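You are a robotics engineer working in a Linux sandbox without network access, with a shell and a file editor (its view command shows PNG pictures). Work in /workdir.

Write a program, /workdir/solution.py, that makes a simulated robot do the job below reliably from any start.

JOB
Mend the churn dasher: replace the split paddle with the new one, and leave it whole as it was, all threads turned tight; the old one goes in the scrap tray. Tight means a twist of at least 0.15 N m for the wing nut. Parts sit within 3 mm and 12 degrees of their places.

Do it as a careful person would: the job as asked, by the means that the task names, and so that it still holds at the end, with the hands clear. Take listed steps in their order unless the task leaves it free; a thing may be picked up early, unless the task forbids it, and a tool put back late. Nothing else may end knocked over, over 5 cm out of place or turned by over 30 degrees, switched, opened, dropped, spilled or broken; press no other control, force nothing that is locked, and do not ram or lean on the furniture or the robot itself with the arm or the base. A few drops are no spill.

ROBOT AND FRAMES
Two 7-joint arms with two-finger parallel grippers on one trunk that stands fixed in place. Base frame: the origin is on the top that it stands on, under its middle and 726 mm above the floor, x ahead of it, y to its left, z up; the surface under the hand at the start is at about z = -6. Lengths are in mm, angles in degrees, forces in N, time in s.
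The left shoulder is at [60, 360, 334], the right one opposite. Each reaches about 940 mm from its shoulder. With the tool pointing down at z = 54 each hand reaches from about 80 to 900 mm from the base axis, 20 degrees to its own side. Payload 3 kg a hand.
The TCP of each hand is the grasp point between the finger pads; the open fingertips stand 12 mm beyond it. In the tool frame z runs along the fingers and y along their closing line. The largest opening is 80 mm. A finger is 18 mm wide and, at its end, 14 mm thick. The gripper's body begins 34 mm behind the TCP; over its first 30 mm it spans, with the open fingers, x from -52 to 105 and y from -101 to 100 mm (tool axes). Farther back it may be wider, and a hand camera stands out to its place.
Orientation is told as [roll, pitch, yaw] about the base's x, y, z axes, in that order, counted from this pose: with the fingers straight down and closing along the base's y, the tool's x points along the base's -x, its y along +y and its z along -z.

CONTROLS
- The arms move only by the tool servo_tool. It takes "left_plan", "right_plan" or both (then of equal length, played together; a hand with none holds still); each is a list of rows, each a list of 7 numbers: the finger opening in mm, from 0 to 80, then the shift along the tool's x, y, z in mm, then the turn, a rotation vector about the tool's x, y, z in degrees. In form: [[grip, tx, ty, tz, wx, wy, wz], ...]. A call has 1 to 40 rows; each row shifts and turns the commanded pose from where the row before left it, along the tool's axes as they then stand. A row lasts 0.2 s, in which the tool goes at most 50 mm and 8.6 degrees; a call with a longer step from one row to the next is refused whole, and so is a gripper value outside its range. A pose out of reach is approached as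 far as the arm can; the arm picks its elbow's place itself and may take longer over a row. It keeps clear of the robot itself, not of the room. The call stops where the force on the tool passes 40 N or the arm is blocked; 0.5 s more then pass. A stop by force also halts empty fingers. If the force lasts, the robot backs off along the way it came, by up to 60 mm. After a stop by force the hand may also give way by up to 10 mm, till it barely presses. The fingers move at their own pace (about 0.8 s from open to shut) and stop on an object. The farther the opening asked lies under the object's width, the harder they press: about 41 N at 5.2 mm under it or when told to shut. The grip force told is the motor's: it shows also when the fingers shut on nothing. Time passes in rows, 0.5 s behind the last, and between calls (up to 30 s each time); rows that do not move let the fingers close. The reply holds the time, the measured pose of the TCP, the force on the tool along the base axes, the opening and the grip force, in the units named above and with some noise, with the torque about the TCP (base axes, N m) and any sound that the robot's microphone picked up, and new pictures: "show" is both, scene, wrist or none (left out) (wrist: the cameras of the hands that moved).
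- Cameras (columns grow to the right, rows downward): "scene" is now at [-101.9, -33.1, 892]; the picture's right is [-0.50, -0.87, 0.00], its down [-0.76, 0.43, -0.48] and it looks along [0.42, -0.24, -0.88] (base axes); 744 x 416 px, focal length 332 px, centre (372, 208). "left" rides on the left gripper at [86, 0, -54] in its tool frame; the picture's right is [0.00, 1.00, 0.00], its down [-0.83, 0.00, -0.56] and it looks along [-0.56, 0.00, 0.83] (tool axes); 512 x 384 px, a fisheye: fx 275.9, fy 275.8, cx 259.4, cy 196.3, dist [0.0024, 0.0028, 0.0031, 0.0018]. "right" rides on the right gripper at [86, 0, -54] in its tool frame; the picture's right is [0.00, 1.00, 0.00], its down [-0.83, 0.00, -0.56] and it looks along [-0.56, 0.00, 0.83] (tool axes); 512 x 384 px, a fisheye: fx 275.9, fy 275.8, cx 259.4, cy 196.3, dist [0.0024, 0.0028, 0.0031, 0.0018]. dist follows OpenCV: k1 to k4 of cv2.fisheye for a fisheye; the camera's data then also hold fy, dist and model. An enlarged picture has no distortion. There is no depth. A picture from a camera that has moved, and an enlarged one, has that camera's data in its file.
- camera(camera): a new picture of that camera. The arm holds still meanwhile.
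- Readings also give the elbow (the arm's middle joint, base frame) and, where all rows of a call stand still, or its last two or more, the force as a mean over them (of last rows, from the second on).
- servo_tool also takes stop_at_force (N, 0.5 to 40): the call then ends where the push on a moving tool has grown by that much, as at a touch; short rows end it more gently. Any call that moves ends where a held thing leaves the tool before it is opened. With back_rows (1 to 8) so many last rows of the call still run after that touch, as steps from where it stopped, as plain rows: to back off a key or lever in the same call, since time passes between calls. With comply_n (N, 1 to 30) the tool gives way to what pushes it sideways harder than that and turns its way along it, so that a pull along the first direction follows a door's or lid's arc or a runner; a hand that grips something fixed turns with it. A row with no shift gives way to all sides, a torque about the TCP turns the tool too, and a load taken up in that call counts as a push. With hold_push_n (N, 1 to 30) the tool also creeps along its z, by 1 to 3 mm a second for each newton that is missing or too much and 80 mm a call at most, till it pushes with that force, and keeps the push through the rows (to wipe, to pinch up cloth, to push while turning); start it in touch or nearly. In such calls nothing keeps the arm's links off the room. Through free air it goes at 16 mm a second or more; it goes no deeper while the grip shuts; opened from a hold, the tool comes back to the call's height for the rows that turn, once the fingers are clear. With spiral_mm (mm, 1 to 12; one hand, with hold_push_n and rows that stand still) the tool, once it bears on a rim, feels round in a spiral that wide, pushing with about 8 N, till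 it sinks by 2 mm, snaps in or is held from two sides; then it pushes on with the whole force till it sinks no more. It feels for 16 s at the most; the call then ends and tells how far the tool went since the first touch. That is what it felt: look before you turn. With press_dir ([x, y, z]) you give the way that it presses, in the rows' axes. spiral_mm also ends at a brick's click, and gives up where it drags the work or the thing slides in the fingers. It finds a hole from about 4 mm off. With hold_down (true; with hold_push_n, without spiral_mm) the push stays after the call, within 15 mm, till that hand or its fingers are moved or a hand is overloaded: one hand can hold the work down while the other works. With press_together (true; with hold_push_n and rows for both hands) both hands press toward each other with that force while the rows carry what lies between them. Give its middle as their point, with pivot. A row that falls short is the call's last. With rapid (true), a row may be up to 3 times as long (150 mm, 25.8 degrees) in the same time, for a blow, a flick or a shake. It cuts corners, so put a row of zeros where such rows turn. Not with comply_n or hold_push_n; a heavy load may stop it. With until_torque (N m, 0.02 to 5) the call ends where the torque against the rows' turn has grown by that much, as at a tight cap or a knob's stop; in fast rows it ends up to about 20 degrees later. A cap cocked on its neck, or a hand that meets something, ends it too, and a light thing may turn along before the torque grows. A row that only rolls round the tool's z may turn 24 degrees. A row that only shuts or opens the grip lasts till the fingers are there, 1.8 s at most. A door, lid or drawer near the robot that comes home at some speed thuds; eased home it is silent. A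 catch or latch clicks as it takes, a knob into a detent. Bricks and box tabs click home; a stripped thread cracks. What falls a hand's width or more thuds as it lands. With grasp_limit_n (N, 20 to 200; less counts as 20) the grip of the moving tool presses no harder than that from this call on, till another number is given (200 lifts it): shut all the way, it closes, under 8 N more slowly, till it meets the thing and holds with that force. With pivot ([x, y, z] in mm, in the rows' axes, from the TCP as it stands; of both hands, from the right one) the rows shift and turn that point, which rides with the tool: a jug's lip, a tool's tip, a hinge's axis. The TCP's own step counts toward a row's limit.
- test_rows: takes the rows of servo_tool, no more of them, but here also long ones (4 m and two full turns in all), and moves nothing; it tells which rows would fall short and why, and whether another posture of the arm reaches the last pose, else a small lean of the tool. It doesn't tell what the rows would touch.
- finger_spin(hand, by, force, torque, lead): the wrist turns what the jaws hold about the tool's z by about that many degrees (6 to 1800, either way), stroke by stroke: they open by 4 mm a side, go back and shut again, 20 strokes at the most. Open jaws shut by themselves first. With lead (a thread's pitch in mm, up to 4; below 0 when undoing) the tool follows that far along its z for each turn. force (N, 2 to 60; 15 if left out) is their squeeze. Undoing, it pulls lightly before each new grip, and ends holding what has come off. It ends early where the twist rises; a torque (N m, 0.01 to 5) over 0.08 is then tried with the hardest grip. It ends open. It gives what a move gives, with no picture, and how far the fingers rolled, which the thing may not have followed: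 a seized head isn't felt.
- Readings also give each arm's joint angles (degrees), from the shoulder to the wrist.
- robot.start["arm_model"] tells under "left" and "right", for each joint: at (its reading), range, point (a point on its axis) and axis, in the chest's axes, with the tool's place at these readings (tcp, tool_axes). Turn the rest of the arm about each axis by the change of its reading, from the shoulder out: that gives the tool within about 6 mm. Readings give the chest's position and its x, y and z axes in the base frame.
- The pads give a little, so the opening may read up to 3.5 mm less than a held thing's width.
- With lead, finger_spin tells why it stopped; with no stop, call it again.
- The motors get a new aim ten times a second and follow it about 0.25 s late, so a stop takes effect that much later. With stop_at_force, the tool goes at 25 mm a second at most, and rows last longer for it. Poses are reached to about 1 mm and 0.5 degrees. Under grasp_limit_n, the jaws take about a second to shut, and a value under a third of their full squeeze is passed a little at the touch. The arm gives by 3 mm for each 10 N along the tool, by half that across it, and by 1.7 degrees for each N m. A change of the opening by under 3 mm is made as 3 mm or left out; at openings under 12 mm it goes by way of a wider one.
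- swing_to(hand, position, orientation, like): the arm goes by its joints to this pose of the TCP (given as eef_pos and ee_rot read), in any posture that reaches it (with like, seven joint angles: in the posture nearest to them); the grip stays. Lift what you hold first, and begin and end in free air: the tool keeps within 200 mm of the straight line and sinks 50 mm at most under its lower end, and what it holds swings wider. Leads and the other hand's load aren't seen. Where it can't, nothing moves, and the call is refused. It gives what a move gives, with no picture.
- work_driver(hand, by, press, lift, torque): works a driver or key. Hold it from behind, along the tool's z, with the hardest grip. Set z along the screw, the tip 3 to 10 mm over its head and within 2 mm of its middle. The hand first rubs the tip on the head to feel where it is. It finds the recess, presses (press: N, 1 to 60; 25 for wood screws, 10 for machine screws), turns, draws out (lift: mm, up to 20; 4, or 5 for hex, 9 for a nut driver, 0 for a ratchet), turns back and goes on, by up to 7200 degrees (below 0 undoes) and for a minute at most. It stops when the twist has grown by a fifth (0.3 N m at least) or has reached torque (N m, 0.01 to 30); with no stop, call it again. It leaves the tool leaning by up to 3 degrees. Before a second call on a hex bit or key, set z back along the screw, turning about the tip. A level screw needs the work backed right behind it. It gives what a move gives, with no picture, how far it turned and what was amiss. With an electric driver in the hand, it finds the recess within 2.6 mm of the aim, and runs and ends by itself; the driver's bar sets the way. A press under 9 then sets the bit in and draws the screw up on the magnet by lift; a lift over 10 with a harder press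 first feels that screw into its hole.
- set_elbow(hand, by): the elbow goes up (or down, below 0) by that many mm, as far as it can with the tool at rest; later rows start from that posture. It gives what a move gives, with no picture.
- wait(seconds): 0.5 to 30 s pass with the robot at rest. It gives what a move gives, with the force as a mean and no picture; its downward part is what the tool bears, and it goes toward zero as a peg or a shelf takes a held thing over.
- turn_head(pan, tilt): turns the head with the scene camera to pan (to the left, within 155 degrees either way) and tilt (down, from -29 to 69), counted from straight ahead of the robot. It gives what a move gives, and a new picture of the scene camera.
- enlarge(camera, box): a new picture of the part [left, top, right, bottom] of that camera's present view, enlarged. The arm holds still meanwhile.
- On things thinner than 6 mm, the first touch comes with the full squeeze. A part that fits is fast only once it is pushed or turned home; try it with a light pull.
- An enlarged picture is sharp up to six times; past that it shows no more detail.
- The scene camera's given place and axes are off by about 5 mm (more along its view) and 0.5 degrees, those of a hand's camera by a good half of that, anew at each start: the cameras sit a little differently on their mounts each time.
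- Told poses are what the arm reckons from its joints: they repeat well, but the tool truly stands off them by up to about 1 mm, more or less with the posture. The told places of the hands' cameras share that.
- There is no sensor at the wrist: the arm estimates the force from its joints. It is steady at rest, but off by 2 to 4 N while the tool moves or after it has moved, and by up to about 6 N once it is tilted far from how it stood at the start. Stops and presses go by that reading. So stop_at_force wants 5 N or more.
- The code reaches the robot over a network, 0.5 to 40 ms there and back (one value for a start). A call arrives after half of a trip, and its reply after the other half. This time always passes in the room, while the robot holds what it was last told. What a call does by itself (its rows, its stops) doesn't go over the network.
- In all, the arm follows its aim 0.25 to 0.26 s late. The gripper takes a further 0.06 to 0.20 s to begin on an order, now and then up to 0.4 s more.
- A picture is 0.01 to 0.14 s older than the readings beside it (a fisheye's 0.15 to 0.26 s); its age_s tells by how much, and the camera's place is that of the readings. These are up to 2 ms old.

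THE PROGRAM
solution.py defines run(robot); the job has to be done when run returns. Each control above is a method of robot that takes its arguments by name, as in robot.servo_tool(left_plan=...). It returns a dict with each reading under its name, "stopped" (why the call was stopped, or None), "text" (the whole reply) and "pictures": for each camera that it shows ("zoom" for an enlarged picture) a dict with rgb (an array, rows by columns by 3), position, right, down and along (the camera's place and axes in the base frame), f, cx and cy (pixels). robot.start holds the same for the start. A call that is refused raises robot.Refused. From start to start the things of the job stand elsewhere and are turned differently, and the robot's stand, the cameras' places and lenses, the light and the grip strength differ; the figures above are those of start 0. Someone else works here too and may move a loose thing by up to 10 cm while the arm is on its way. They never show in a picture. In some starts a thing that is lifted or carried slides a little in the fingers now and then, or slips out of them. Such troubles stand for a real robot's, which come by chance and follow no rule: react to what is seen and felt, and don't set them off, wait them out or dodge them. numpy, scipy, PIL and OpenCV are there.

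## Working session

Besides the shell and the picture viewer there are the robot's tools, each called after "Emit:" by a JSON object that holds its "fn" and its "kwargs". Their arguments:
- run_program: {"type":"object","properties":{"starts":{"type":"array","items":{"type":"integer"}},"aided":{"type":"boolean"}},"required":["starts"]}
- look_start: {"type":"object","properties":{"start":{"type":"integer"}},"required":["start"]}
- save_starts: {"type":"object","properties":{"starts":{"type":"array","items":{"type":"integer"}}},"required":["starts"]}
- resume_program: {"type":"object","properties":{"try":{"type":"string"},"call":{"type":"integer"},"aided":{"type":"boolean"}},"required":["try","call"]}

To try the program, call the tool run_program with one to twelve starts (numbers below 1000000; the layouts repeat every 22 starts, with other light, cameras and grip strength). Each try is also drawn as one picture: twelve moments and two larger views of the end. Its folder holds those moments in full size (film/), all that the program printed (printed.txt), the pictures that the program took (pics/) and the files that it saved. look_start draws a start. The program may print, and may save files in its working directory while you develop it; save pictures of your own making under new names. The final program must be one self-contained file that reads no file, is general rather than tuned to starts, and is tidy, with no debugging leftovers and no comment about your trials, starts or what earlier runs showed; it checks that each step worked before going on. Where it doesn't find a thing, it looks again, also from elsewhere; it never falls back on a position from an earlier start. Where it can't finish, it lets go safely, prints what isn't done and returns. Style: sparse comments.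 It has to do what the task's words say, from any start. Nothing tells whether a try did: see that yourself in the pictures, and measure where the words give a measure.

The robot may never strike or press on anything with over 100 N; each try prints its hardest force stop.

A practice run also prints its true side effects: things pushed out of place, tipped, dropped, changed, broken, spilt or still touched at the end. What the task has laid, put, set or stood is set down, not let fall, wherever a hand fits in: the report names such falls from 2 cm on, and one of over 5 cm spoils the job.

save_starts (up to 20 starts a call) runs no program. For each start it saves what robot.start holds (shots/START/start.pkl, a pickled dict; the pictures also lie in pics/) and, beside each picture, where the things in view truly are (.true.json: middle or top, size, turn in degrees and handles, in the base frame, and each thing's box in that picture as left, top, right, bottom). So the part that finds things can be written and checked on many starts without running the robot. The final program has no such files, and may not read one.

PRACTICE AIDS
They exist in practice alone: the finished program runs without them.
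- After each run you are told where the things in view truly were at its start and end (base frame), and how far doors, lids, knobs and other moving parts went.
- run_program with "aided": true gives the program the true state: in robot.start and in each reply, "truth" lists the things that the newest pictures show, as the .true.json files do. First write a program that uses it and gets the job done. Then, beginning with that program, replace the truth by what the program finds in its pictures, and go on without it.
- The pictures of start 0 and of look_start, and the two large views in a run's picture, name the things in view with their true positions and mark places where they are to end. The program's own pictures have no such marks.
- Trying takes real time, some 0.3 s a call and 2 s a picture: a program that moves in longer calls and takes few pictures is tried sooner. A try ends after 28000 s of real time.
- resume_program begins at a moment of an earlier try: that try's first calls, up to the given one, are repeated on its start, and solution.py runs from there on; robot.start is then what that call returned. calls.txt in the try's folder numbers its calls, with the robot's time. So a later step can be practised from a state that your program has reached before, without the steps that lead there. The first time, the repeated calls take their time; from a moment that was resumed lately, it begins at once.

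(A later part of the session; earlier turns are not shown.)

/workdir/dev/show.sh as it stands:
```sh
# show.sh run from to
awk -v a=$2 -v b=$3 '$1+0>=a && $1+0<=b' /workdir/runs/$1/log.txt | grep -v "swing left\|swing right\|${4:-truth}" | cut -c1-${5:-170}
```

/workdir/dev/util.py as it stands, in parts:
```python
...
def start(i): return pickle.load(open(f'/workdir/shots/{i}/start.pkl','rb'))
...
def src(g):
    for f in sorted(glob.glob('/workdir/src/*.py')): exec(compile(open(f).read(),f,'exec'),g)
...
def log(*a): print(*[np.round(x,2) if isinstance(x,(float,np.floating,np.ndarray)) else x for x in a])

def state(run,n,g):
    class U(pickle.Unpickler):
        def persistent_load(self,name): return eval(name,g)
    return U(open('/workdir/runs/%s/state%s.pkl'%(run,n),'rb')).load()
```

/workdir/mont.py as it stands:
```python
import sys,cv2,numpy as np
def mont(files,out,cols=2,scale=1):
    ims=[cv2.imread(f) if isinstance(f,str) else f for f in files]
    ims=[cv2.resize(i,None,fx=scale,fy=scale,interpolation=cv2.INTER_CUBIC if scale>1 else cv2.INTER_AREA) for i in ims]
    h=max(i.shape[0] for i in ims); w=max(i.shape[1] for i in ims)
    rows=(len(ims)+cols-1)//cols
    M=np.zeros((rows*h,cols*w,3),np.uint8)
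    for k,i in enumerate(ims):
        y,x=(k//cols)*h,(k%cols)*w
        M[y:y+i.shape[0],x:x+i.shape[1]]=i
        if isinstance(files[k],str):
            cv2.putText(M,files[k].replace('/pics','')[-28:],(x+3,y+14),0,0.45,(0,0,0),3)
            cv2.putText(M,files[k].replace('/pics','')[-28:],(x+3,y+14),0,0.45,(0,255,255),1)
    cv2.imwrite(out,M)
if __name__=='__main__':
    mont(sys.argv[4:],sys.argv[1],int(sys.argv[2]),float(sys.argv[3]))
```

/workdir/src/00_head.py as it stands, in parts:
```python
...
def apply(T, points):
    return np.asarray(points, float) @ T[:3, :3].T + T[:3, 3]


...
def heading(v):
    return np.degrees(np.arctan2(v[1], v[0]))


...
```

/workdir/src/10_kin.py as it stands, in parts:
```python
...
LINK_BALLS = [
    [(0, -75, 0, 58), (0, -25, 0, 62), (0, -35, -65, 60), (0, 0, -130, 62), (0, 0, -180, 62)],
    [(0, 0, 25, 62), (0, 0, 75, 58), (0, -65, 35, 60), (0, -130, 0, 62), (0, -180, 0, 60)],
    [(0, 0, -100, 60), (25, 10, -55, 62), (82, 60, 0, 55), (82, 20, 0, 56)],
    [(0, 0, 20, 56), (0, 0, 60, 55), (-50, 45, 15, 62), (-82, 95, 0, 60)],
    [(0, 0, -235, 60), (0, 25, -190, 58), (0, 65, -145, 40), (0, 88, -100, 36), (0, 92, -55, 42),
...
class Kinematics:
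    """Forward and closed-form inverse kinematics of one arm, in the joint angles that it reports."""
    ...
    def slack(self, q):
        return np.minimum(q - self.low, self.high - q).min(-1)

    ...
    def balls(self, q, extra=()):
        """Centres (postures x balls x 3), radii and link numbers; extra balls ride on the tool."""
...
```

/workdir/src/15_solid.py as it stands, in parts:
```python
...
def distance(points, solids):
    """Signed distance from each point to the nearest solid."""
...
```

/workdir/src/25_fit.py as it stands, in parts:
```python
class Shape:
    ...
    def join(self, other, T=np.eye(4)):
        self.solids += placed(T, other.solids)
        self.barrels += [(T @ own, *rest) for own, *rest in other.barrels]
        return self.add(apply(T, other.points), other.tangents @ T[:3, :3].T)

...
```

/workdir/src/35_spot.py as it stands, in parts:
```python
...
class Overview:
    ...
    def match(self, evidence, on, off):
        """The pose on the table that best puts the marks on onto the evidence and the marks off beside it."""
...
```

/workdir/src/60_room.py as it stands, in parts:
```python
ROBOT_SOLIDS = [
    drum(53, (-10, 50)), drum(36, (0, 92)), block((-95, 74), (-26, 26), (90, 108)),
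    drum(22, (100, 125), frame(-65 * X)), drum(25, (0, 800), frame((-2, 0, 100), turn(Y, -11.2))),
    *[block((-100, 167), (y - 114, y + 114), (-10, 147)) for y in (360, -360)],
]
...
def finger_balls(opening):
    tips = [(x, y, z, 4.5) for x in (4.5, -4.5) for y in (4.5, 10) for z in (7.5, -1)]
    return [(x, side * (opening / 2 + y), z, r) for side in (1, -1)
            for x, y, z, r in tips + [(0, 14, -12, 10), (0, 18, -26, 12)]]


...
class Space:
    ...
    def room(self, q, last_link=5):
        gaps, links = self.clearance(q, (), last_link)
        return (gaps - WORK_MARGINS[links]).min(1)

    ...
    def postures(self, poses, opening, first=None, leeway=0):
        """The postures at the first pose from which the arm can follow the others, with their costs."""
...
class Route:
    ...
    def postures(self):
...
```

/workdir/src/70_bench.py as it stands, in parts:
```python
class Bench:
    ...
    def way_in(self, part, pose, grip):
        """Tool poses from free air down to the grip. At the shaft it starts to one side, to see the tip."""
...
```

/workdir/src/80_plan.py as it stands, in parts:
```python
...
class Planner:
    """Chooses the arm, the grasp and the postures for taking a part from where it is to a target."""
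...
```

Emit:
{"fn": "run_program", "kwargs": {"starts": [12,13,15,16,17,18,19,20], "aided": true}}

```text
start 12: the program ran to its end; ended at 580 s after 392 calls; force stops 0; side effects: none; picture: runs/032_start12/film.png
truly, at the start (base frame, mm): paddle middle [336.0, 155.0, 17.0], turned 98.0 degrees; spacer middle [225.0, 198.0, 122.0], turned -96.0 degrees; paddle middle [225.0, 198.0, 147.0], turned -6.0 degrees; brass collar middle [225.0, 198.0, 169.0], turned -96.0 degrees; wing nut middle [225.0, 198.0, 183.0], turned -96.0 degrees; split paddle middle [225.0, 198.0, 97.0], turned -96.0 degrees; dash scrap top [172.0, -199.0, 3.0], turned -82.0 degrees; scrap tray middle [172.0, -199.0, 17.0], turned -82.0 degrees
truly, at the end (base frame, mm): 
Trying again: DROP wing nut.
Trying again: DROP brass collar.
Trying again: DROP upper paddle.
Trying again: DROP spacer.
Trying again: the upper paddle missed the shaft.
Trying again: the brass collar slipped out of the fingers.
Trying again: the brass collar is not where it was.
Trying again: the brass collar is not where it was.
Trying again: the fingers missed the brass collar.
Trying again: the left arm has no room to go on from here.
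Stopped: no hand can bring the brass collar to its place. Not done: fit the brass collar, fit the wing nut, tighten the wing nut, check the dasher.

start 13: the program ran to its end; ended at 339 s after 228 calls; force stops 0; side effects: none; picture: runs/032_start13/film.png
truly, at the start (base frame, mm): paddle middle [165.0, -151.0, 11.0], turned -105.0 degrees; paddle middle [217.0, 105.0, 141.0], turned -4.0 degrees; wing nut middle [217.0, 105.0, 177.0], turned -94.0 degrees; split paddle middle [217.0, 105.0, 91.0], turned -94.0 degrees; dash scrap top [307.0, -303.0, -3.0], turned -62.0 degrees; leaflet middle [576.0, -124.0, 126.0], turned -80.0 degrees
truly, at the end (base frame, mm): paddle middle [218.0, 105.0, 91.0], turned -93.0 degrees; spacer middle [254.0, 1.0, 4.0], turned 152.0 degrees; paddle middle [383.0, 185.0, 3.0], turned 14.0 degrees; brass collar middle [315.0, -88.0, -3.0], turned -82.0 degrees; wing nut middle [306.0, 76.0, 1.0], turned -141.0 degrees; split paddle middle [306.0, -303.0, 15.0], turned -98.0 degrees; dash scrap top [307.0, -303.0, -3.0], turned -62.0 degrees
Trying again: DROP wing nut.
Trying again: DROP brass collar.
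Trying again: DROP upper paddle.
Trying again: DROP spacer.
Stopped: no hand can bring the spacer to its place. Not done: fit the spacer, fit the upper paddle, fit the brass collar, fit the wing nut, tighten the wing nut, check the dasher.

start 15: the program ran to its end; ended at 1089 s after 736 calls; force stops 1, the hardest at 161 N; side effects: none; picture: runs/032_start15/film.png
truly, at the start (base frame, mm): paddle middle [271.0, -135.0, 17.0], turned 110.0 degrees; paddle middle [123.0, -79.0, 147.0], turned 52.0 degrees; brass collar middle [123.0, -79.0, 169.0], turned -38.0 degrees; wing nut middle [123.0, -79.0, 183.0], turned -38.0 degrees; split paddle middle [123.0, -79.0, 97.0], turned -38.0 degrees; dash scrap top [514.0, -271.0, 3.0], turned -38.0 degrees; leaflet middle [566.0, -16.0, 132.0], turned -50.0 degrees; scrap tray middle [514.0, -271.0, 17.0], turned -38.0 degrees
truly, at the end (base frame, mm): paddle middle [123.0, -79.0, 97.0], turned 142.0 degrees; spacer middle [123.0, -79.0, 122.0], turned 0.0 degrees; paddle middle [295.0, -69.0, 11.0], turned 69.0 degrees; brass collar middle [172.0, 67.0, 3.0], turned -37.0 degrees; wing nut middle [309.0, -20.0, 7.0], turned -49.0 degrees; split paddle middle [514.0, -271.0, 21.0], turned 143.0 degrees; dash scrap top [514.0, -271.0, 3.0], turned -38.0 degrees
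Trying again: DROP wing nut.
Trying again: DROP brass collar.
Trying again: DROP upper paddle.
Trying again: DROP spacer.
Trying again: the upper paddle is not where it was.
Trying again: the upper paddle is not where it was.
Trying again: the upper paddle is not where it was.
Trying again: the upper paddle is not where it was.
Trying again: the upper paddle is not where it was.
Trying again: the upper paddle is not where it was.
Trying again: the upper paddle is not where it was.
Trying again: the upper paddle is not where it was.
Trying again: the upper paddle is not where it was.
Trying again: the upper paddle is not where it was.
Trying again: the upper paddle is not where it was.
Trying again: the upper paddle is not where it was.
Trying again: the upper paddle is not where it was.
Trying again: the upper paddle is not where it was.
Trying again: the upper paddle is not where it was.
Trying again: the upper paddle is not where it was.
Trying again: the upper paddle is not where it was.
Trying again: the upper paddle is not where it was.
Trying again: the upper paddle is not where it was.
Trying again: the upper paddle is not where it was.
Trying again: the upper paddle is not where it was.
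Trying again: the upper paddle is not where it was.
Stopped: the upper paddle is not where it was. Not done: fit the upper paddle, fit the brass collar, fit the wing nut, tighten the wing nut, check the dasher.

start 16: the program ran to its end; ended at 382 s after 244 calls; force stops 0; side effects: none; picture: runs/032_start16/film.png
truly, at the start (base frame, mm): paddle middle [152.0, -28.0, 13.0], turned 108.0 degrees; spacer middle [228.0, 152.0, 118.0], turned -87.0 degrees; paddle middle [228.0, 152.0, 143.0], turned 3.0 degrees; brass collar middle [228.0, 152.0, 165.0], turned -87.0 degrees; wing nut middle [228.0, 152.0, 179.0], turned -87.0 degrees; split paddle middle [228.0, 152.0, 93.0], turned -87.0 degrees; dash scrap top [252.0, -398.0, -1.0], turned -117.0 degrees; leaflet middle [566.0, 59.0, 128.0], turned -74.0 degrees
truly, at the end (base frame, mm): paddle middle [229.0, 152.0, 93.0], turned 93.0 degrees; spacer middle [148.0, -193.0, 7.0], turned 91.0 degrees; paddle middle [31.0, 163.0, 5.0], turned 57.0 degrees; brass collar middle [303.0, -93.0, -1.0], turned -90.0 degrees; wing nut middle [330.0, 30.0, 3.0], turned 73.0 degrees; split paddle middle [252.0, -397.0, 17.0], turned -150.0 degrees; dash scrap top [252.0, -398.0, -1.0], turned -117.0 degrees
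Trying again: DROP wing nut.
Trying again: DROP brass collar.
Trying again: DROP upper paddle.
Trying again: DROP spacer.
Stopped: no hand can bring the spacer to its place. Not done: fit the spacer, fit the upper paddle, fit the brass collar, fit the wing nut, tighten the wing nut, check the dasher.

start 17: the program ran to its end; ended at 512 s after 355 calls; force stops 0; side effects: none; picture: runs/032_start17/film.png
truly, at the start (base frame, mm): paddle middle [285.0, -162.0, 18.0], turned 124.0 degrees; spacer middle [124.0, -99.0, 123.0], turned -39.0 degrees; paddle middle [124.0, -99.0, 148.0], turned 51.0 degrees; brass collar middle [124.0, -99.0, 170.0], turned -39.0 degrees; wing nut middle [124.0, -99.0, 184.0], turned -39.0 degrees; split paddle middle [124.0, -99.0, 98.0], turned -39.0 degrees; dash scrap top [547.0, -372.0, 4.0], turned -53.0 degrees; leaflet middle [552.0, 10.0, 133.0], turned -39.0 degrees
truly, at the end (base frame, mm): paddle middle [125.0, -99.0, 98.0], turned 141.0 degrees; spacer middle [123.0, -99.0, 123.0], turned -90.0 degrees; paddle middle [124.0, -99.0, 148.0], turned -130.0 degrees; brass collar middle [125.0, -99.0, 170.0], turned -41.0 degrees; wing nut middle [201.0, -68.0, 8.0], turned 172.0 degrees; split paddle middle [547.0, -372.0, 22.0], turned 128.0 degrees; dash scrap top [547.0, -372.0, 4.0], turned -53.0 degrees
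Trying again: DROP wing nut.
Trying again: DROP brass collar.
Trying again: DROP upper paddle.
Trying again: DROP spacer.
Trying again: the new paddle is not where it was.
Stopped: no hand can bring the wing nut to its place. Not done: fit the wing nut, tighten the wing nut, check the dasher.

start 18: the program ran to its end; ended at 791 s after 554 calls; force stops 0; side effects: none; picture: runs/032_start18/film.png
truly, at the start (base frame, mm): paddle middle [329.0, -366.0, 14.0], turned 109.0 degrees; spacer middle [115.0, -87.0, 118.0], turned -40.0 degrees; paddle middle [115.0, -87.0, 143.0], turned 50.0 degrees; wing nut middle [115.0, -87.0, 179.0], turned -40.0 degrees; split paddle middle [115.0, -87.0, 93.0], turned -40.0 degrees; dash scrap top [526.0, -427.0, 0.0], turned -47.0 degrees; leaflet middle [517.0, -64.0, 128.0], turned -58.0 degrees; scrap tray middle [526.0, -427.0, 13.0], turned -47.0 degrees
truly, at the end (base frame, mm): paddle middle [115.0, -88.0, 94.0], turned -43.0 degrees; spacer middle [115.0, -88.0, 119.0], turned 21.0 degrees; paddle middle [115.0, -87.0, 143.0], turned 40.0 degrees; brass collar middle [115.0, -87.0, 165.0], turned -30.0 degrees; wing nut middle [115.0, -87.0, 179.0], turned 32.0 degrees; split paddle middle [513.0, -415.0, 18.0], turned 134.0 degrees; dash scrap top [526.0, -427.0, 0.0], turned -47.0 degrees
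Trying again: DROP wing nut.
Trying again: DROP brass collar.
Trying again: DROP upper paddle.
Trying again: DROP spacer.
Trying again: the upper paddle missed the shaft.
Trying again: the upper paddle missed the shaft.
Trying again: the wing nut is not where it was.
The dasher is mended and the split paddle is in the scrap tray.

start 19: the program ran to its end; ended at 425 s after 273 calls; force stops 0; side effects: none; picture: runs/032_start19/film.png
truly, at the start (base frame, mm): paddle middle [84.0, -81.0, 14.0], turned 107.0 degrees; spacer middle [267.0, 168.0, 119.0], turned -93.0 degrees; paddle middle [267.0, 168.0, 144.0], turned -3.0 degrees; brass collar middle [267.0, 168.0, 166.0], turned -93.0 degrees; wing nut middle [267.0, 168.0, 180.0], turned -93.0 degrees; split paddle middle [267.0, 168.0, 94.0], turned -93.0 degrees; dash scrap top [260.0, -420.0, 0.0], turned -128.0 degrees; leaflet middle [597.0, 29.0, 129.0], turned -96.0 degrees
truly, at the end (base frame, mm): paddle middle [266.0, 168.0, 94.0], turned 88.0 degrees; spacer middle [113.0, -120.0, 7.0], turned 14.0 degrees; paddle middle [261.0, -421.0, 18.0], turned 19.0 degrees; brass collar middle [292.0, -47.0, 0.0], turned -175.0 degrees; wing nut middle [325.0, 79.0, 4.0], turned -157.0 degrees; split paddle middle [356.0, -111.0, 14.0], turned -125.0 degrees; dash scrap top [260.0, -420.0, 0.0], turned -128.0 degrees
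Trying again: DROP wing nut.
Trying again: DROP brass collar.
Trying again: DROP upper paddle.
Trying again: DROP spacer.
Trying again: the split paddle slipped out of the fingers.
Stopped: no hand can bring the spacer to its place. Not done: fit the spacer, fit the upper paddle, fit the brass collar, fit the wing nut, tighten the wing nut, check the dasher.

start 20: the program ran to its end; ended at 492 s after 341 calls; force stops 0; side effects: none; picture: runs/032_start20/film.png
truly, at the start (base frame, mm): paddle middle [218.0, -118.0, 14.0], turned -70.0 degrees; spacer middle [258.0, 163.0, 119.0], turned -94.0 degrees; paddle middle [258.0, 163.0, 144.0], turned -4.0 degrees; brass collar middle [258.0, 163.0, 166.0], turned -94.0 degrees; wing nut middle [258.0, 163.0, 180.0], turned -94.0 degrees; split paddle middle [258.0, 163.0, 94.0], turned -94.0 degrees; dash scrap top [354.0, -335.0, 0.0], turned -63.0 degrees; leaflet middle [556.0, 38.0, 129.0], turned -81.0 degrees
truly, at the end (base frame, mm): paddle middle [258.0, 163.0, 94.0], turned -94.0 degrees; spacer middle [258.0, 164.0, 119.0], turned -86.0 degrees; paddle middle [106.0, 122.0, 6.0], turned -8.0 degrees; brass collar middle [342.0, -17.0, 7.0], turned -116.0 degrees; wing nut middle [300.0, -97.0, 4.0], turned -34.0 degrees; split paddle middle [354.0, -335.0, 18.0], turned 117.0 degrees; dash scrap top [354.0, -335.0, 0.0], turned -63.0 degrees
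Trying again: DROP wing nut.
Trying again: DROP brass collar.
Trying again: DROP upper paddle.
Trying again: DROP spacer.
Trying again: the new paddle slipped out of the fingers.
Trying again: DROP new paddle.
Stopped: no hand can bring the upper paddle to its place. Not done: fit the upper paddle, fit the brass collar, fit the wing nut, tighten the wing nut, check the dasher.
```

```bash
cd /workdir; grep -B7 -A3 "STOP.*force" runs/032_start15/log.txt | cut -c1-250 | head -40; for s in 12 19 20; do echo == $s; grep -B4 -A5 "slipped" runs/032_start$s/log.txt | sed 's/dash sc[^;]*;//' | cut -c1-290; done
```

```text
1067.9 #731    truth paddle [123.0, -79.0, 97.0] 142.0; spacer [123.0, -79.0, 122.0] 0.0; paddle [295.0, -69.0, 11.0] 69.0; brass c [172.0, 67.0, 3.0] -37.0; wing nu [309.0, -20.0, 7.0] -49.0; split p [514.0, -271.0, 21.0] 143.0; dash sc None -38.0; 
1067.9 #731 sight upper paddle 0.46 [ 1.96 -1.95  4.41] 10.58
1068.7 #732 SETBACK the upper paddle is not where it was
1068.7 #732 TROUBLE the upper paddle is not where it was
1075.4 #733 swing left [-142.03   12.6  -154.45  112.5    17.11   28.97 -150.96] 1.77
1085.7 #734 swing left [-133.36   54.5  -156.    106.6    30.33   -2.56 -153.13] 166.5
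1087.8 #735 swing left [-11.89 -20.59 -26.87  78.08 -85.63 -19.78 -27.34] 27.27
1089.3 #736 STOP swing_to stopped (left hand): the force on the tool passed its limit at 161 N (the readings are from after the stop); the commanded pose is now the measured one
1089.3 #736 cpu 208.03
== 12
 471.9 #311    truth
 471.9 #311 sight brass collar 0.64 [-0.31  0.34 -0.07] 0.0
 477.5 #315 gripped 22.8 [ 0.05 -0.41  0.17]
 479.1 #316 STOP servo_tool stopped in row 7 (right hand): the held thing left the tool; the commanded pose is now the measured one
 481.5 #317 SETBACK the brass collar slipped out of the fingers
 484.1 #321    truth
 484.1 #321 spot brass collar right [169.82 708.18  11.69] [-1.  0.  0.] 0.49
 484.1 #321 plan brass collar 11.15 left [-5.  0. 10.] -0.42 [224.28 197.93 165.24]
 487.5 #322 swing right [ 28.61  37.    25.13  81.12 -95.48  30.14 -63.79] 0.37
 488.9 #323 swing right [ 31.62  19.29  17.85  70.54 -64.66  56.08 -39.78] 0.95
== 19
 299.4 #189 gripped 8.0 [ 0.2   0.26 -0.19]
 306.1 #191 swing right [ 40.07  33.85  39.47  90.65 -23.83  88.49  -2.42] 0.15
 308.1 #192 swing right [ -4.76  46.07  58.58 110.53 -34.05  94.5    6.79] 0.28
 309.4 #193 STOP swing_to stopped (right hand): the held thing left the tool; the commanded pose is now the measured one
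 309.4 #193 SETBACK the split paddle slipped out of the fingers
 312.0 #197    truth paddle [84.0, -81.0, 14.0] 107.0; spacer [113.0, -120.0, 7.0] 14.0; paddle [107.0, 102.0, 14.0] 9.0; brass c [292.0, -47.0, 0.0] -175.0; wing nu [325.0, 79.0, 4.0] -157.0; split p [356.0, -111.0, 14.0] -125.0;  scrap t [260.0, -420.0, 14.0] -128.0;
 312.0 #197 spot split paddle right [ 356.51 -110.47   -4.31] [0. 0. 1.] 0.57
 314.4 #199    truth paddle [84.0, -81.0, 14.0] 107.0; spacer [113.0, -120.0, 7.0] 14.0; paddle [107.0, 102.0, 14.0] 9.0; brass c [292.0, -47.0, 0.0] -175.0; wing nu [325.0, 79.0, 4.0] -157.0; split p [356.0, -111.0, 14.0] -125.0;  scrap t [260.0, -420.0, 14.0] -128.0;
 314.4 #199 spot split paddle right [ 299.89 -330.83   41.69] [-1.  0.  0.] 0.25
 317.1 #201    truth paddle [84.0, -81.0, 14.0] 107.0; spacer [113.0, -120.0, 7.0] 14.0; paddle [107.0, 102.0, 14.0] 9.0; brass c [292.0, -47.0, 0.0] -175.0; wing nu [325.0, 79.0, 4.0] -157.0; split p [356.0, -111.0, 14.0] -125.0;  scrap t [260.0, -420.0, 14.0] -128.0;
== 20
 304.7 #209 sight new paddle 0.94 [-0.11  0.04 -0.2 ] -0.0
 309.8 #213 gripped 19.9 [-0.14  0.09  0.44]
 314.6 #215 STOP swing_to stopped (left hand): the held thing left the tool; the commanded pose is now the measured one
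 314.6 #215 SOUND heard: thud
 314.6 #215 SETBACK the new paddle slipped out of the fingers
 317.1 #219    truth paddle [441.0, -75.0, 6.0] -89.0; spacer [154.0, -126.0, 7.0] -174.0; paddle [106.0, 122.0, 6.0] -8.0; brass c [342.0, -17.0, 7.0] -116.0; wing nu [300.0, -97.0, 4.0] -34.0; split p [354.0, -335.0, 18.0] 117.0;  scrap t [354.0, -335.0, 14.0] -63.0;
 317.1 #219 spot new paddle left [423.04 -77.64   5.49] [0. 1. 0.] 0.84
 317.1 #219 plan new paddle 14.29 left [-0. 18. 28.] -0.5 [381.08 340.22  -4.41]
 321.7 #220 swing left [ 76.92  26.01 -17.02 126.4  -15.96  44.19  37.7 ] 0.88
 323.4 #221 swing left [ 98.24  34.41 -45.45 131.91 -18.82   8.17  81.  ] 1.92
```

```bash
cd /workdir; cat > dev/t21.py <<'E'
from util import *
import re
src(globals())
K={h:Kinematics(start(0),h) for h in ('left','right')}
print(K['left'].low,K['left'].high,K['right'].low,K['right'].high)
rows=[]
for f in sorted(glob.glob('../runs/03*/log.txt')):
    ref=False
    for l in open(f):
        if 'REFUSED' in l: ref=True
        m=re.match(r'\s*([\d.]+) #(\d+) swing (\w+) \[(.*)\] ([\d.]+)',l)
        if m:
            q=np.array(m[4].split(),float); k=K[m[3]]
            c,r,li=k.balls(q); g=(distance(c,ROBOT_SOLIDS)-r)[0][li>1].min()
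            rows.append((float(m[5]),k.slack(q),np.minimum(q-k.low,k.high-q).argmin()+1,g,ref,f.split('/')[2],m[2],q)); ref=False
print(len(rows))
for r in sorted(rows,key=lambda r:-r[0])[:22]: print(*[np.round(x) if not isinstance(x,(str,bool)) else x for x in r])
print()
for r in rows:
    if r[4]: print(*[np.round(x) if not isinstance(x,(str,bool)) else x for x in r])
a=np.array([r[:4] for r in rows])
for lo,hi in ((0,8),(8,12),(12,20),(20,40),(40,200)):
    s=a[(a[:,1]>=lo)&(a[:,1]<hi),0]; print(lo,hi,len(s),np.percentile(s,[50,90,99,100]).round(1))
E
cd dev; python3 t21.py
```

```text
[-164.  -99. -164.    6. -164.  -33. -209.] [164.  99. 164. 174. 164. 179. 119.] [-164.  -99. -164.    6. -164.  -33. -209.] [164.  99. 164. 174. 164. 179. 119.]
1255
166.0 8.0 3 149.0 False 032_start15 734 [-133.   54. -156.  107.   30.   -3. -153.]
138.0 10.0 1 111.0 True 030_start2 316 [ 154.   44. -146.   74.   68.  140.   -3.]
101.0 27.0 4 177.0 True 030_start4 297 [-126.   71.  104.  147.  -29.   90.   77.]
57.0 23.0 1 176.0 True 030_start2 314 [ 141.   18. -117.  119.   88.  128.  -28.]
51.0 11.0 4 27.0 True 030_start1 192 [ -18.  -41.   93.  163. -117.   -3.   11.]
50.0 27.0 4 143.0 True 030_start4 295 [-121.   35.   97.  147.   -7.   98.   54.]
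47.0 9.0 4 46.0 True 031_start5 195 [-87.  69.  91. 165. -81.  95.   6.]
41.0 7.0 4 34.0 True 031_start5 211 [-41.  60.  89. 167. -84.  60. -89.]
40.0 8.0 4 61.0 True 032_start16 193 [-107.   68.   89.  166.  -73.   91.   26.]
37.0 7.0 4 37.0 True 032_start12 188 [-42.  65.  92. 167. -73.  89.  21.]
32.0 40.0 2 69.0 False 032_start15 719 [-28. -59.  41. 126. -44.  20. -23.]
31.0 33.0 4 29.0 True 030_start1 230 [ 64.  16.  25. 141. -16.  25. -19.]
29.0 7.0 4 54.0 True 031_start7 190 [-37.  53.  92. 167. -78.  55.  26.]
28.0 68.0 2 55.0 True 031_start8 126 [ 78.  31.   0.  98. -20.  64. -49.]
27.0 13.0 6 267.0 False 032_start15 735 [-12. -21. -27.  78. -86. -20. -27.]
24.0 10.0 4 40.0 True 032_start13 185 [-74.  45.  92. 164. -72.  72.   1.]
19.0 23.0 4 66.0 False 030_start2 332 [135.  -2. -79. 151.  67.  95. -43.]
17.0 6.0 4 36.0 True 031_start5 208 [-71.  40. 100. 168. -69.  56. -49.]
17.0 54.0 4 258.0 False 032_start15 479 [   5.    3.   30.  120.   21.   62. -101.]
16.0 58.0 4 247.0 False 032_start15 503 [  57.    1.  -21.  116.   30.   69. -103.]
16.0 28.0 4 133.0 False 030_start4 293 [-116.   -1.   90.  146.   14.  106.   30.]
15.0 70.0 2 61.0 True 031_start8 314 [ 80.  29.  -2. 101. -20.  64. -49.]

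51.0 11.0 4 27.0 True 030_start1 192 [ -18.  -41.   93.  163. -117.   -3.   11.]
31.0 33.0 4 29.0 True 030_start1 230 [ 64.  16.  25. 141. -16.  25. -19.]
57.0 23.0 1 176.0 True 030_start2 314 [ 141.   18. -117.  119.   88.  128.  -28.]
138.0 10.0 1 111.0 True 030_start2 316 [ 154.   44. -146.   74.   68.  140.   -3.]
50.0 27.0 4 143.0 True 030_start4 295 [-121.   35.   97.  147.   -7.   98.   54.]
101.0 27.0 4 177.0 True 030_start4 297 [-126.   71.  104.  147.  -29.   90.   77.]
6.0 7.0 4 140.0 True 031_start4 356 [-129.   71.  112.  167.  -64.   77.  -89.]
10.0 8.0 4 159.0 True 031_start4 376 [-125.   79.  109.  166.  -69.   84. -109.]
14.0 11.0 4 78.0 True 031_start5 193 [-89.  70. 103. 163. -71. 100.   3.]
47.0 9.0 4 46.0 True 031_start5 195 [-87.  69.  91. 165. -81.  95.   6.]
17.0 6.0 4 36.0 True 031_start5 208 [-71.  40. 100. 168. -69.  56. -49.]
41.0 7.0 4 34.0 True 031_start5 211 [-41.  60.  89. 167. -84.  60. -89.]
7.0 35.0 4 96.0 True 031_start5 232 [ -46.    8.  117.  139. -116.    5.  -52.]
11.0 10.0 7 38.0 True 031_start6 138 [136.  16.  -6. 108. 153. -22. 109.]
29.0 7.0 4 54.0 True 031_start7 190 [-37.  53.  92. 167. -78.  55.  26.]
28.0 68.0 2 55.0 True 031_start8 126 [ 78.  31.   0.  98. -20.  64. -49.]
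14.0 10.0 6 127.0 True 031_start8 143 [  64.    5.   -7.  131. -131.  -23.   85.]
8.0 32.0 4 181.0 True 031_start8 294 [ 78. -10. -20. 142. -69.  -0.  24.]
15.0 70.0 2 61.0 True 031_start8 314 [ 80.  29.  -2. 101. -20.  64. -49.]
37.0 7.0 4 37.0 True 032_start12 188 [-42.  65.  92. 167. -73.  89.  21.]
24.0 10.0 4 40.0 True 032_start13 185 [-74.  45.  92. 164. -72.  72.   1.]
40.0 8.0 4 61.0 True 032_start16 193 [-107.   68.   89.  166.  -73.   91.   26.]
14.0 72.0 6 100.0 True 032_start18 272 [ 68.  27.  -1. 102.  24. 107.  21.]
13.0 7.0 4 56.0 True 032_start19 223 [-115.   44.   95.  167.  -60.   69.   21.]
0 8 13 [ 5.6 35.7 40.5 41. ]
8 12 47 [  3.8  30.2 153.5 166.5]
12 20 73 [ 2.3  5.9 15.8 27.3]
20 40 355 [  1.6   5.4  31.5 101.3]
40 200 767 [ 1.6  4.8 12.7 28.1]
```

```bash
cd /workdir; ls runs/032_start*/state*.pkl | tr '\n' ' ' | sed 's/runs\/032_//g; s/.pkl//g'; echo; for s in 12 13 15 16 17 18 19 20; do echo == $s; grep -A14 "DROP" runs/032_start$s/log.txt | grep -B1 " spot " | python3 -c "
import sys,re
last=''
for l in sys.stdin:
    if 'truth' in l: last=l
    elif ' spot ' in l:
        name=l.split(' spot ')[1]; key={'wing':'wing nu','bras':'brass c','uppe':'paddle','new ':'paddle','spac':'spacer','spli':'split p'}[name[:4]]
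        print(' '.join(l.split()[1:]),'|',*re.findall(key+r' (\[[^;]*);',last))
" | cut -c1-170; done
```

```text
start12/state120 start12/state143 start12/state165 start12/state286 start12/state317 start12/state335 start12/state352 start12/state377 start12/state388 start12/state98 start13/state117 start13/state137 start13/state158 start13/state226 start13/state96 start15/state140 start15/state160 start15/state190 start15/state294 start15/state308 start15/state324 start15/state340 start15/state358 start15/state374 start15/state392 start15/state408 start15/state424 start15/state444 start15/state464 start15/state484 start15/state508 start15/state532 start15/state556 start15/state580 start15/state605 start15/state629 start15/state653 start15/state677 start15/state701 start15/state732 start15/state97 start16/state128 start16/state149 start16/state171 start16/state241 start16/state99 start17/state118 start17/state139 start17/state160 start17/state196 start17/state353 start17/state97 start18/state119 start18/state139 start18/state161 start18/state282 start18/state294 start18/state377 start18/state98 start19/state101 start19/state130 start19/state151 start19/state172 start19/state193 start19/state270 start20/state117 start20/state137 start20/state159 start20/state215 start20/state239 start20/state339 start20/state96 
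== 12
#102 spot wing nut right [388.85 54.91 7.51] [0. 1. 0.] 0.63 | [384.0, 63.0, 7.0] -138.0
#124 spot brass collar right [412.12 267.91 -0.46] [0. 0. 1.] 0.83 | [413.0, 268.0, 3.0] -16.0
#147 spot upper paddle right [-108.01 -211.09 -0.43] [0. 0. 1.] 0.19 | [336.0, 155.0, 17.0] 98.0 [264.0, -96.0, 9.0] 32.0
#149 spot upper paddle right [254.33 -78.9 9.47] [0. 1. 0.] 0.82 | [336.0, 155.0, 17.0] 98.0 [264.0, -96.0, 9.0] 32.0
#169 spot spacer right [108.04 -9.11 -0.42] [0. 0. 1.] 0.8 | [109.0, -10.0, 6.0] -127.0
== 13
#100 spot wing nut right [312.55 67.51 0.8 ] [0.34 0.94 0. ] 0.71 | [306.0, 76.0, 1.0] -141.0
#121 spot brass collar right [314.58 -87.63 -7.15] [0. 0. 1.] 0.69 | [315.0, -88.0, -3.0] -82.0
#141 spot upper paddle right [378.5 202.47 2.79] [0. 1. 0.] 0.88 | [165.0, -151.0, 11.0] -105.0 [383.0, 185.0, 3.0] 14.0
#162 spot spacer right [-265.78 -99.68 4.88] [-1. 0. 0.] 0.1 | [254.0, 1.0, 4.0] 152.0
#168 spot spacer right [250.43 -4.8 4.88] [-1. 0. 0.] 0.68 | [254.0, 1.0, 4.0] 152.0
== 15
#101 spot wing nut left [177.14 118.92 7.04] [-0.34 0.94 0. ] 0.09 | [314.0, -27.0, 7.0] -51.0
#103 spot wing nut left [362.63 101.02 7.04] [-0.34 0.94 0. ] 0.03 | [314.0, -27.0, 7.0] -51.0
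#116 spot wing nut right [305.32 -33.29 7.06] [0.34 0.94 0. ] 0.57 | [314.0, -27.0, 7.0] -51.0
#144 spot brass collar right [171.28 67.09 -0.92] [0. 0. 1.] 0.67 | [172.0, 67.0, 3.0] -37.0
#164 spot upper paddle right [275.27 -63.92 9.03] [0. 1. 0.] 0.54 | [268.0, -135.0, 17.0] 116.0 [294.0, -67.0, 11.0] 70.0
#166 spot upper paddle right [-117.48 -54.62 9.03] [0. 1. 0.] 0.19 | [268.0, -135.0, 17.0] 116.0 [294.0, -67.0, 11.0] 70.0
#168 spot upper paddle right [ 98.54 -258.07 45.13] [-1. 0. 0.] 0.07 | [268.0, -135.0, 17.0] 116.0 [294.0, -67.0, 11.0] 70.0
#173 spot upper paddle right [276.41 -62.92 9.03] [0. 1. 0.] 0.63 | [268.0, -135.0, 17.0] 116.0 [294.0, -67.0, 11.0] 70.0
#194 spot spacer right [298.02 -12.5 11.09] [-1. 0. 0.] 0.24 | [298.0, 50.0, 10.0] -77.0
#196 spot spacer right [304.45 51.89 11.09] [-1. 0. 0.] 0.78 | [298.0, 50.0, 10.0] -77.0
== 16
#103 spot wing nut right [338.78 28.01 8.87] [ 0. 0.71 -0.71] 0.56 | [330.0, 30.0, 3.0] 73.0
#105 spot wing nut right [284.7 120.14 8.87] [ 0. 0.71 -0.71] 0.16 | [330.0, 30.0, 3.0] 73.0
#107 spot wing nut right [204.69 412.39 8.87] [ 0. 0.71 -0.71] 0.09 | [330.0, 30.0, 3.0] 73.0
#109 spot wing nut right [-95.93 203.88 2.95] [-0.34 0.94 0. ] 0.5 | [330.0, 30.0, 3.0] 73.0
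#111 spot wing nut right [220.53 -47.28 2.98] [0.34 0.94 0. ] 0.15 | [330.0, 30.0, 3.0] 73.0
#132 spot brass collar right [302.47 -92.42 -4.97] [0. 0. 1.] 0.75 | [303.0, -93.0, -1.0] -90.0
#153 spot upper paddle right [ 15.91 172.25 6.08] [0. 1. 0.] 0.81 | [152.0, -28.0, 13.0] 108.0 [31.0, 163.0, 5.0] 57.0
#175 spot spacer right [ 141.35 -192.94 8.15] [-1. 0. 0.] 0.85 | [148.0, -193.0, 7.0] 91.0
== 17
#101 spot wing nut left [201.97 -57.83 8.43] [-0.34 0.94 0. ] 0.7 | [201.0, -68.0, 8.0] 172.0
#122 spot brass collar left [151.28 83.19 0.47] [0. 0. 1.] 0.79 | [151.0, 83.0, 4.0] -47.0
#143 spot upper paddle left [ 193. -329.78 10.37] [0. 1. 0.] 0.88 | [285.0, -162.0, 18.0] 124.0 [210.0, -336.0, 10.0] 70.0
#164 spot spacer left [290.83 179.94 0.48] [0. 0. 1.] 0.86 | [291.0, 180.0, 7.0] -167.0
== 18
#102 spot wing nut left [ 296.2 -278.74 3.57] [-0.34 0.94 0. ] 0.65 | [305.0, -276.0, 3.0] -75.0
#123 spot brass collar left [174.05 47.57 -4.38] [0. 0. 1.] 0.7 | [173.0, 48.0, 0.0] -33.0
#143 spot upper paddle left [ 223.33 -257.39 6.43] [0. 1. 0.] 0.79 | [329.0, -366.0, 14.0] 109.0 [241.0, -259.0, 6.0] -93.0
#165 spot spacer left [ 315.99 -285.25 8.45] [-1. 0. 0.] 0.16 | [469.0, -336.0, 7.0] 65.0
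#170 spot spacer left [ 474.07 -337.65 8.45] [-1. 0. 0.] 0.77 | [469.0, -336.0, 7.0] 65.0
== 19
#105 spot wing nut right [320.5 88.81 3.88] [-0.34 0.94 0. ] 0.59 | [325.0, 79.0, 4.0] -157.0
#107 spot wing nut right [476.76 176.07 3.88] [-0.34 0.94 0. ] 0.06 | [325.0, 79.0, 4.0] -157.0
#109 spot wing nut right [ 283.55 -299.71 -4.1 ] [0. 0. 1.] 0.17 | [325.0, 79.0, 4.0] -157.0
#111 spot wing nut right [-289.25 141.17 3.9 ] [0.34 0.94 0. ] 0.28 | [325.0, 79.0, 4.0] -157.0
#113 spot wing nut right [ -60.89 -231.22 3.9 ] [0.34 0.94 0. ] 0.24 | [325.0, 79.0, 4.0] -157.0
#134 spot brass collar right [292.18 -47.1 -4.11] [0. 0. 1.] 0.65 | [292.0, -47.0, 0.0] -175.0
#155 spot upper paddle right [107.52 101.97 -4.15] [0. 0. 1.] 0.88 | [84.0, -81.0, 14.0] 107.0 [107.0, 102.0, 14.0] 9.0
#176 spot spacer right [ 115.21 -126.65 7.67] [-1. 0. 0.] 0.64 | [113.0, -120.0, 7.0] 14.0
== 20
#100 spot wing nut right [304.55 -88.66 3.77] [0.34 0.94 0. ] 0.62 | [300.0, -97.0, 4.0] -34.0
#121 spot brass collar right [346.55 -18.9 7.71] [-1. 0. 0.] 0.65 | [342.0, -17.0, 7.0] -116.0
#141 spot upper paddle right [109.08 140.19 5.59] [0. 1. 0.] 0.89 | [218.0, -118.0, 14.0] -70.0 [106.0, 122.0, 6.0] -8.0
#163 spot spacer right [ 162.01 -133.63 7.57] [-1. 0. 0.] 0.22 | [154.0, -126.0, 7.0] -174.0
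#175 spot spacer left [ 155.38 -134.41 7.57] [-1. 0. 0.] 0.61 | [154.0, -126.0, 7.0] -174.0
#243 spot new paddle left [349.22 284.24 5.49] [0. 1. 0.] 0.86 | [359.0, 299.0, 6.0] -35.0 [106.0, 122.0, 6.0] -8.0
```

```bash
cd /workdir/dev; cat > why.py <<'E'
from util import *
src(globals())
def why(run,n,name):
    m=state(run,n,globals()); b=m.bench; part=[t for t in b.things if name in t.name][0]
    print('==',run,part.name,part.pose[:3,3].round(),part.pose[2,:3].round(2),round(heading(part.pose[:3,2])),'table',round(b.table,1))
    P=Planner(b,part)
    for k,(g,f) in enumerate(product(part.grasps,part.flips)):
        poses=b.way_in(part,part.pose@f,g.take)
        if poses[-1][2,2]>-0.45 or abs(poses[-1][2,1])>0.4: continue
        out=[]
        for arm in b.arms:
            sp=P.spaces[arm]
            balls=np.array(LINK_BALLS[-1]+finger_balls(g.opening),float)
            gaps=sp.gaps(np.array([apply(T,balls[:,:3]) for T in poses]),balls[:,3]).min(0); nb=len(LINK_BALLS[-1])
            q=arm.kin.postures(poses[-1])
            out.append('body %.1f fingers %.1f ik %d room %s ok %d'%(gaps[:nb].min(),gaps[nb:].min(),len(q),len(q) and sp.room(q).max().round(),len(sp.postures(poses,g.opening)[0])))
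        print(g.T[:3,3].round(),round(np.degrees(np.arccos(-g.T[2,2]))),' | '.join(out))
    return m,b,part,P
if __name__=='__main__':
    a=sys.argv[1:]
    for i in range(0,len(a),3): why(*a[i:i+3])
E
python3 why.py 032_start13 226 spacer 032_start16 241 spacer 032_start17 353 nut 032_start19 270 spacer 032_start20 339 upper 032_start12 388 collar; cd ..; sh dev/show.sh 032_start12 395 580 | tail -62 | cut -c1-140
```

```text
== 032_start13 spacer [250.  -5.   5.] [-1.  0.  0.] 62 table -7.0
[ 0.  0. 15.] 45 body -42.0 fingers -20.5 ik 90 room 32.0 ok 0 | body -42.0 fingers -20.5 ik 18 room 23.0 ok 0
[ 0.  0. 15.] 45 body -29.0 fingers -30.4 ik 14 room 32.0 ok 0 | body -29.0 fingers -30.4 ik 0 room 0 ok 0
[-5.  0. 10.] 65 body -26.9 fingers -25.7 ik 75 room 17.0 ok 0 | body -26.9 fingers -25.7 ik 18 room 17.0 ok 0
== 032_start16 spacer [ 141. -193.    8.] [-1.  0.  0.] 1 table -3.9
[ 0.  0. 15.] 45 body -28.4 fingers -0.9 ik 23 room 75.0 ok 0 | body -28.4 fingers -0.9 ik 32 room 62.0 ok 0
[ 0.  0. 15.] 45 body -54.7 fingers -1.4 ik 15 room -46.0 ok 0 | body -54.7 fingers -1.4 ik 22 room -12.0 ok 0
[-5.  0. 10.] 65 body -13.7 fingers -0.4 ik 25 room 33.0 ok 0 | body -13.7 fingers -0.4 ik 15 room 33.0 ok 0
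== 032_start17 wing nut [202. -58.   8.] [-0.34  0.94  0.  ] -99 table 0.5
[ 0.  0. 17.] 45 body -31.4 fingers -33.0 ik 15 room 3.0 ok 0 | body -31.4 fingers -33.0 ik 45 room 3.0 ok 0
[-2.  6. 14.] 70 body -32.6 fingers -29.9 ik 14 room 5.0 ok 0 | body -32.6 fingers -29.9 ik 57 room 5.0 ok 0
[ 0.  7. 14.] 70 body -25.8 fingers -20.2 ik 15 room 52.0 ok 0 | body -25.8 fingers -20.2 ik 80 room 53.0 ok 0
[0. 7. 7.] 115 body -0.0 fingers -10.8 ik 49 room 42.0 ok 0 | body -0.0 fingers -10.8 ik 31 room 47.0 ok 0
== 032_start19 spacer [ 115. -127.    8.] [-1.  0.  0.] 103 table -4.1
[ 0.  0. 15.] 45 body -34.2 fingers -1.2 ik 0 room 0 ok 0 | body -34.2 fingers -1.2 ik 17 room -26.0 ok 0
[ 0.  0. 15.] 45 body -28.8 fingers -1.2 ik 22 room -66.0 ok 0 | body -28.8 fingers -1.2 ik 22 room -66.0 ok 0
[-5.  0. 10.] 65 body -6.4 fingers 3.5 ik 51 room 20.0 ok 0 | body -6.4 fingers 3.5 ik 16 room 20.0 ok 0
== 032_start20 upper paddle [109. 140.   6.] [0. 1. 0.] -98 table -4.4
[-0. 18. 28.] 60 body -6.4 fingers 14.7 ik 18 room 22.0 ok 0 | body -6.4 fingers 14.7 ik 40 room 22.0 ok 0
[-0. 18. 28.] 60 body -16.3 fingers 14.7 ik 0 room 0 ok 0 | body -16.3 fingers 14.7 ik 21 room -15.0 ok 0
== 032_start12 brass collar [ 48. 690.   2.] [-1.  0.  0.] 16 table -0.3
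[ 0.  0. 15.] 45 body -38.4 fingers -10.9 ik 13 room 76.0 ok 0 | body -38.4 fingers -10.9 ik 0 room 0 ok 0
[ 0.  0. 15.] 45 body -38.4 fingers -10.9 ik 41 room 76.0 ok 0 | body -38.4 fingers -10.9 ik 0 room 0 ok 0
[-5.  0. 10.] 65 body 5.3 fingers -6.1 ik 17 room 115.0 ok 0 | body 5.3 fingers -6.1 ik 0 room 0 ok 0
 399.5 #255 lowered True [ 0.32 -0.03 -0.05] [ 1.4 -1.1  1.5]
 405.6 #259 sight spacer 0.66 [0.73 0.   0.2 ] 0.0
 405.6 #259 plan upper paddle 11.15 right [-0. 18. 28.] -0.5 [223.69 198.41 129.21]
 416.7 #265 sight upper paddle 0.88 [ 0.17 -2.12  0.27] 0.36
 418.9 #268 sight upper paddle 0.86 [-0.13  0.33 -0.1 ] -0.02
 424.6 #272 gripped 19.1 [0.53 0.07 0.86]
 432.9 #278 shaft 0.37 [224.24 197.44  -0.39] -95.85 2
 432.9 #278 tip 0.39 [-0.08  0.54  0.16]
 434.1 #280 held upper paddle 0.88 [ 0.1  -8.11  0.3 ] [-11.32   0.    -0.  ]
 436.6 #282 hover [-0.16 -0.16  5.01]
 437.5 #283 hover [0.44 0.04 3.21]
 439.0 #284 hover [-0.86  0.04  1.91]
 440.7 #285 entered 0.09 [-0.46  0.84 52.81] [0.5 0.1 0.6]
 442.0 #286 SETBACK the upper paddle missed the shaft
 442.0 #286 plan upper paddle 1.33 right [-0.1  20.17 32.28] -0.66 [224.24 197.44 129.21]
 444.4 #289 shaft 0.48 [224.54 197.3   -0.39] -95.56 2
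 444.4 #289 tip 0.83 [-0.25  0.63  0.13]
 445.6 #291 held upper paddle 0.81 [-0.12  7.08  0.96] [11.52 -0.    0.  ]
 447.3 #293 hover [-0.88 -0.25  5.38]
 448.1 #294 hover [ 0.52 -0.35  2.48]
 448.8 #295 hover [ 0.52 -0.35  2.28]
 451.3 #296 entered 7.12 [-0.78  0.55 45.78] [ 0.1 -0.7  0.4]
 455.8 #298 lowered True [-0.38  0.05 -0.72] [ 1.1 -1.1  0.3]
 462.1 #302 sight upper paddle 0.81 [-0.32 -0.22  1.34] 0.38
 462.1 #302 plan brass collar 4.59 right [ 0.  0. 15.] -0.71 [224.28 197.93 165.24]
 469.8 #308 sight brass collar 0.6 [ 0.13 -0.14 -0.24] 0.0
 471.9 #311 sight brass collar 0.64 [-0.31  0.34 -0.07] 0.0
 477.5 #315 gripped 22.8 [ 0.05 -0.41  0.17]
 479.1 #316 STOP servo_tool stopped in row 7 (right hand): the held thing left the tool; the commanded pose is now the measured one
 481.5 #317 SETBACK the brass collar slipped out of the fingers
 484.1 #321 spot brass collar right [169.82 708.18  11.69] [-1.  0.  0.] 0.49
 484.1 #321 plan brass collar 11.15 left [-5.  0. 10.] -0.42 [224.28 197.93 165.24]
 496.2 #328 calibrate left 0.89 [-0.9   0.57 -1.32]
 504.3 #334 sight brass collar 0.24 [-2.83 -6.37 -4.51] 13.4
 505.2 #335 SETBACK the brass collar is not where it was
 507.7 #339 spot brass collar left [191.5  783.34  11.69] [-1.  0.  0.] 0.47
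 509.5 #341 spot brass collar left [ 23.22 774.87  -0.26] [0. 0. 1.] 0.52
 511.3 #343 spot brass collar left [230.22 735.17  11.69] [-1.  0.  0.] 0.46
 513.1 #345 spot brass collar left [216.03 735.54  11.69] [-1.  0.  0.] 0.47
 515.0 #347 spot brass collar left [179.07 721.4   11.69] [-1.  0.  0.] 0.35
 515.0 #347 plan brass collar 4.63 left [ 0.  0. 15.] -0.71 [224.28 197.93 165.24]
 523.0 #351 sight brass collar 0.07 [-6.38 -2.9   4.6 ] 0.0
 523.8 #352 SETBACK the brass collar is not where it was
 526.4 #356 spot brass collar left [ 30.15 688.6   11.69] [-1.  0.  0.] 0.47
 528.1 #358 spot brass collar left [-63.3  849.34  11.69] [-1.  0.  0.] 0.11
 530.0 #360 spot brass collar left [ 63.6  809.99  11.69] [-1.  0.  0.] 0.22
 531.8 #362 spot brass collar left [ 88.53 745.45  11.69] [-1.  0.  0.] 0.43
 533.6 #364 spot brass collar left [-22.58 917.71  11.69] [-1.  0.  0.] 0.21
 533.6 #364 plan brass collar 9.24 left [-5.  0. 10.] -0.42 [224.28 197.93 165.24]
 541.5 #368 sight brass collar 0.48 [ 9.52  3.99 -0.45] -16.16
 543.9 #371 sight brass collar 0.51 [-1.05 -0.12 -2.39] 4.67
 550.1 #375 gripped 0.0 [-0.12  0.5  -2.75]
 555.2 #377 SETBACK the fingers missed the brass collar
 555.2 #377 plan brass collar 10.46 left [-5.  0. 10.] -0.42 [224.28 197.93 165.24]
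 566.6 #384 sight brass collar 0.46 [ 8.42 -2.63 -0.62] 4.65
 568.7 #387 sight brass collar 0.48 [ 0.99  0.63 -6.37] 3.23
 571.1 #388 SETBACK the left arm has no room to go on from here
 571.1 #388 TROUBLE no hand can bring the brass collar to its place
 579.7 #392 cpu 52.35
```

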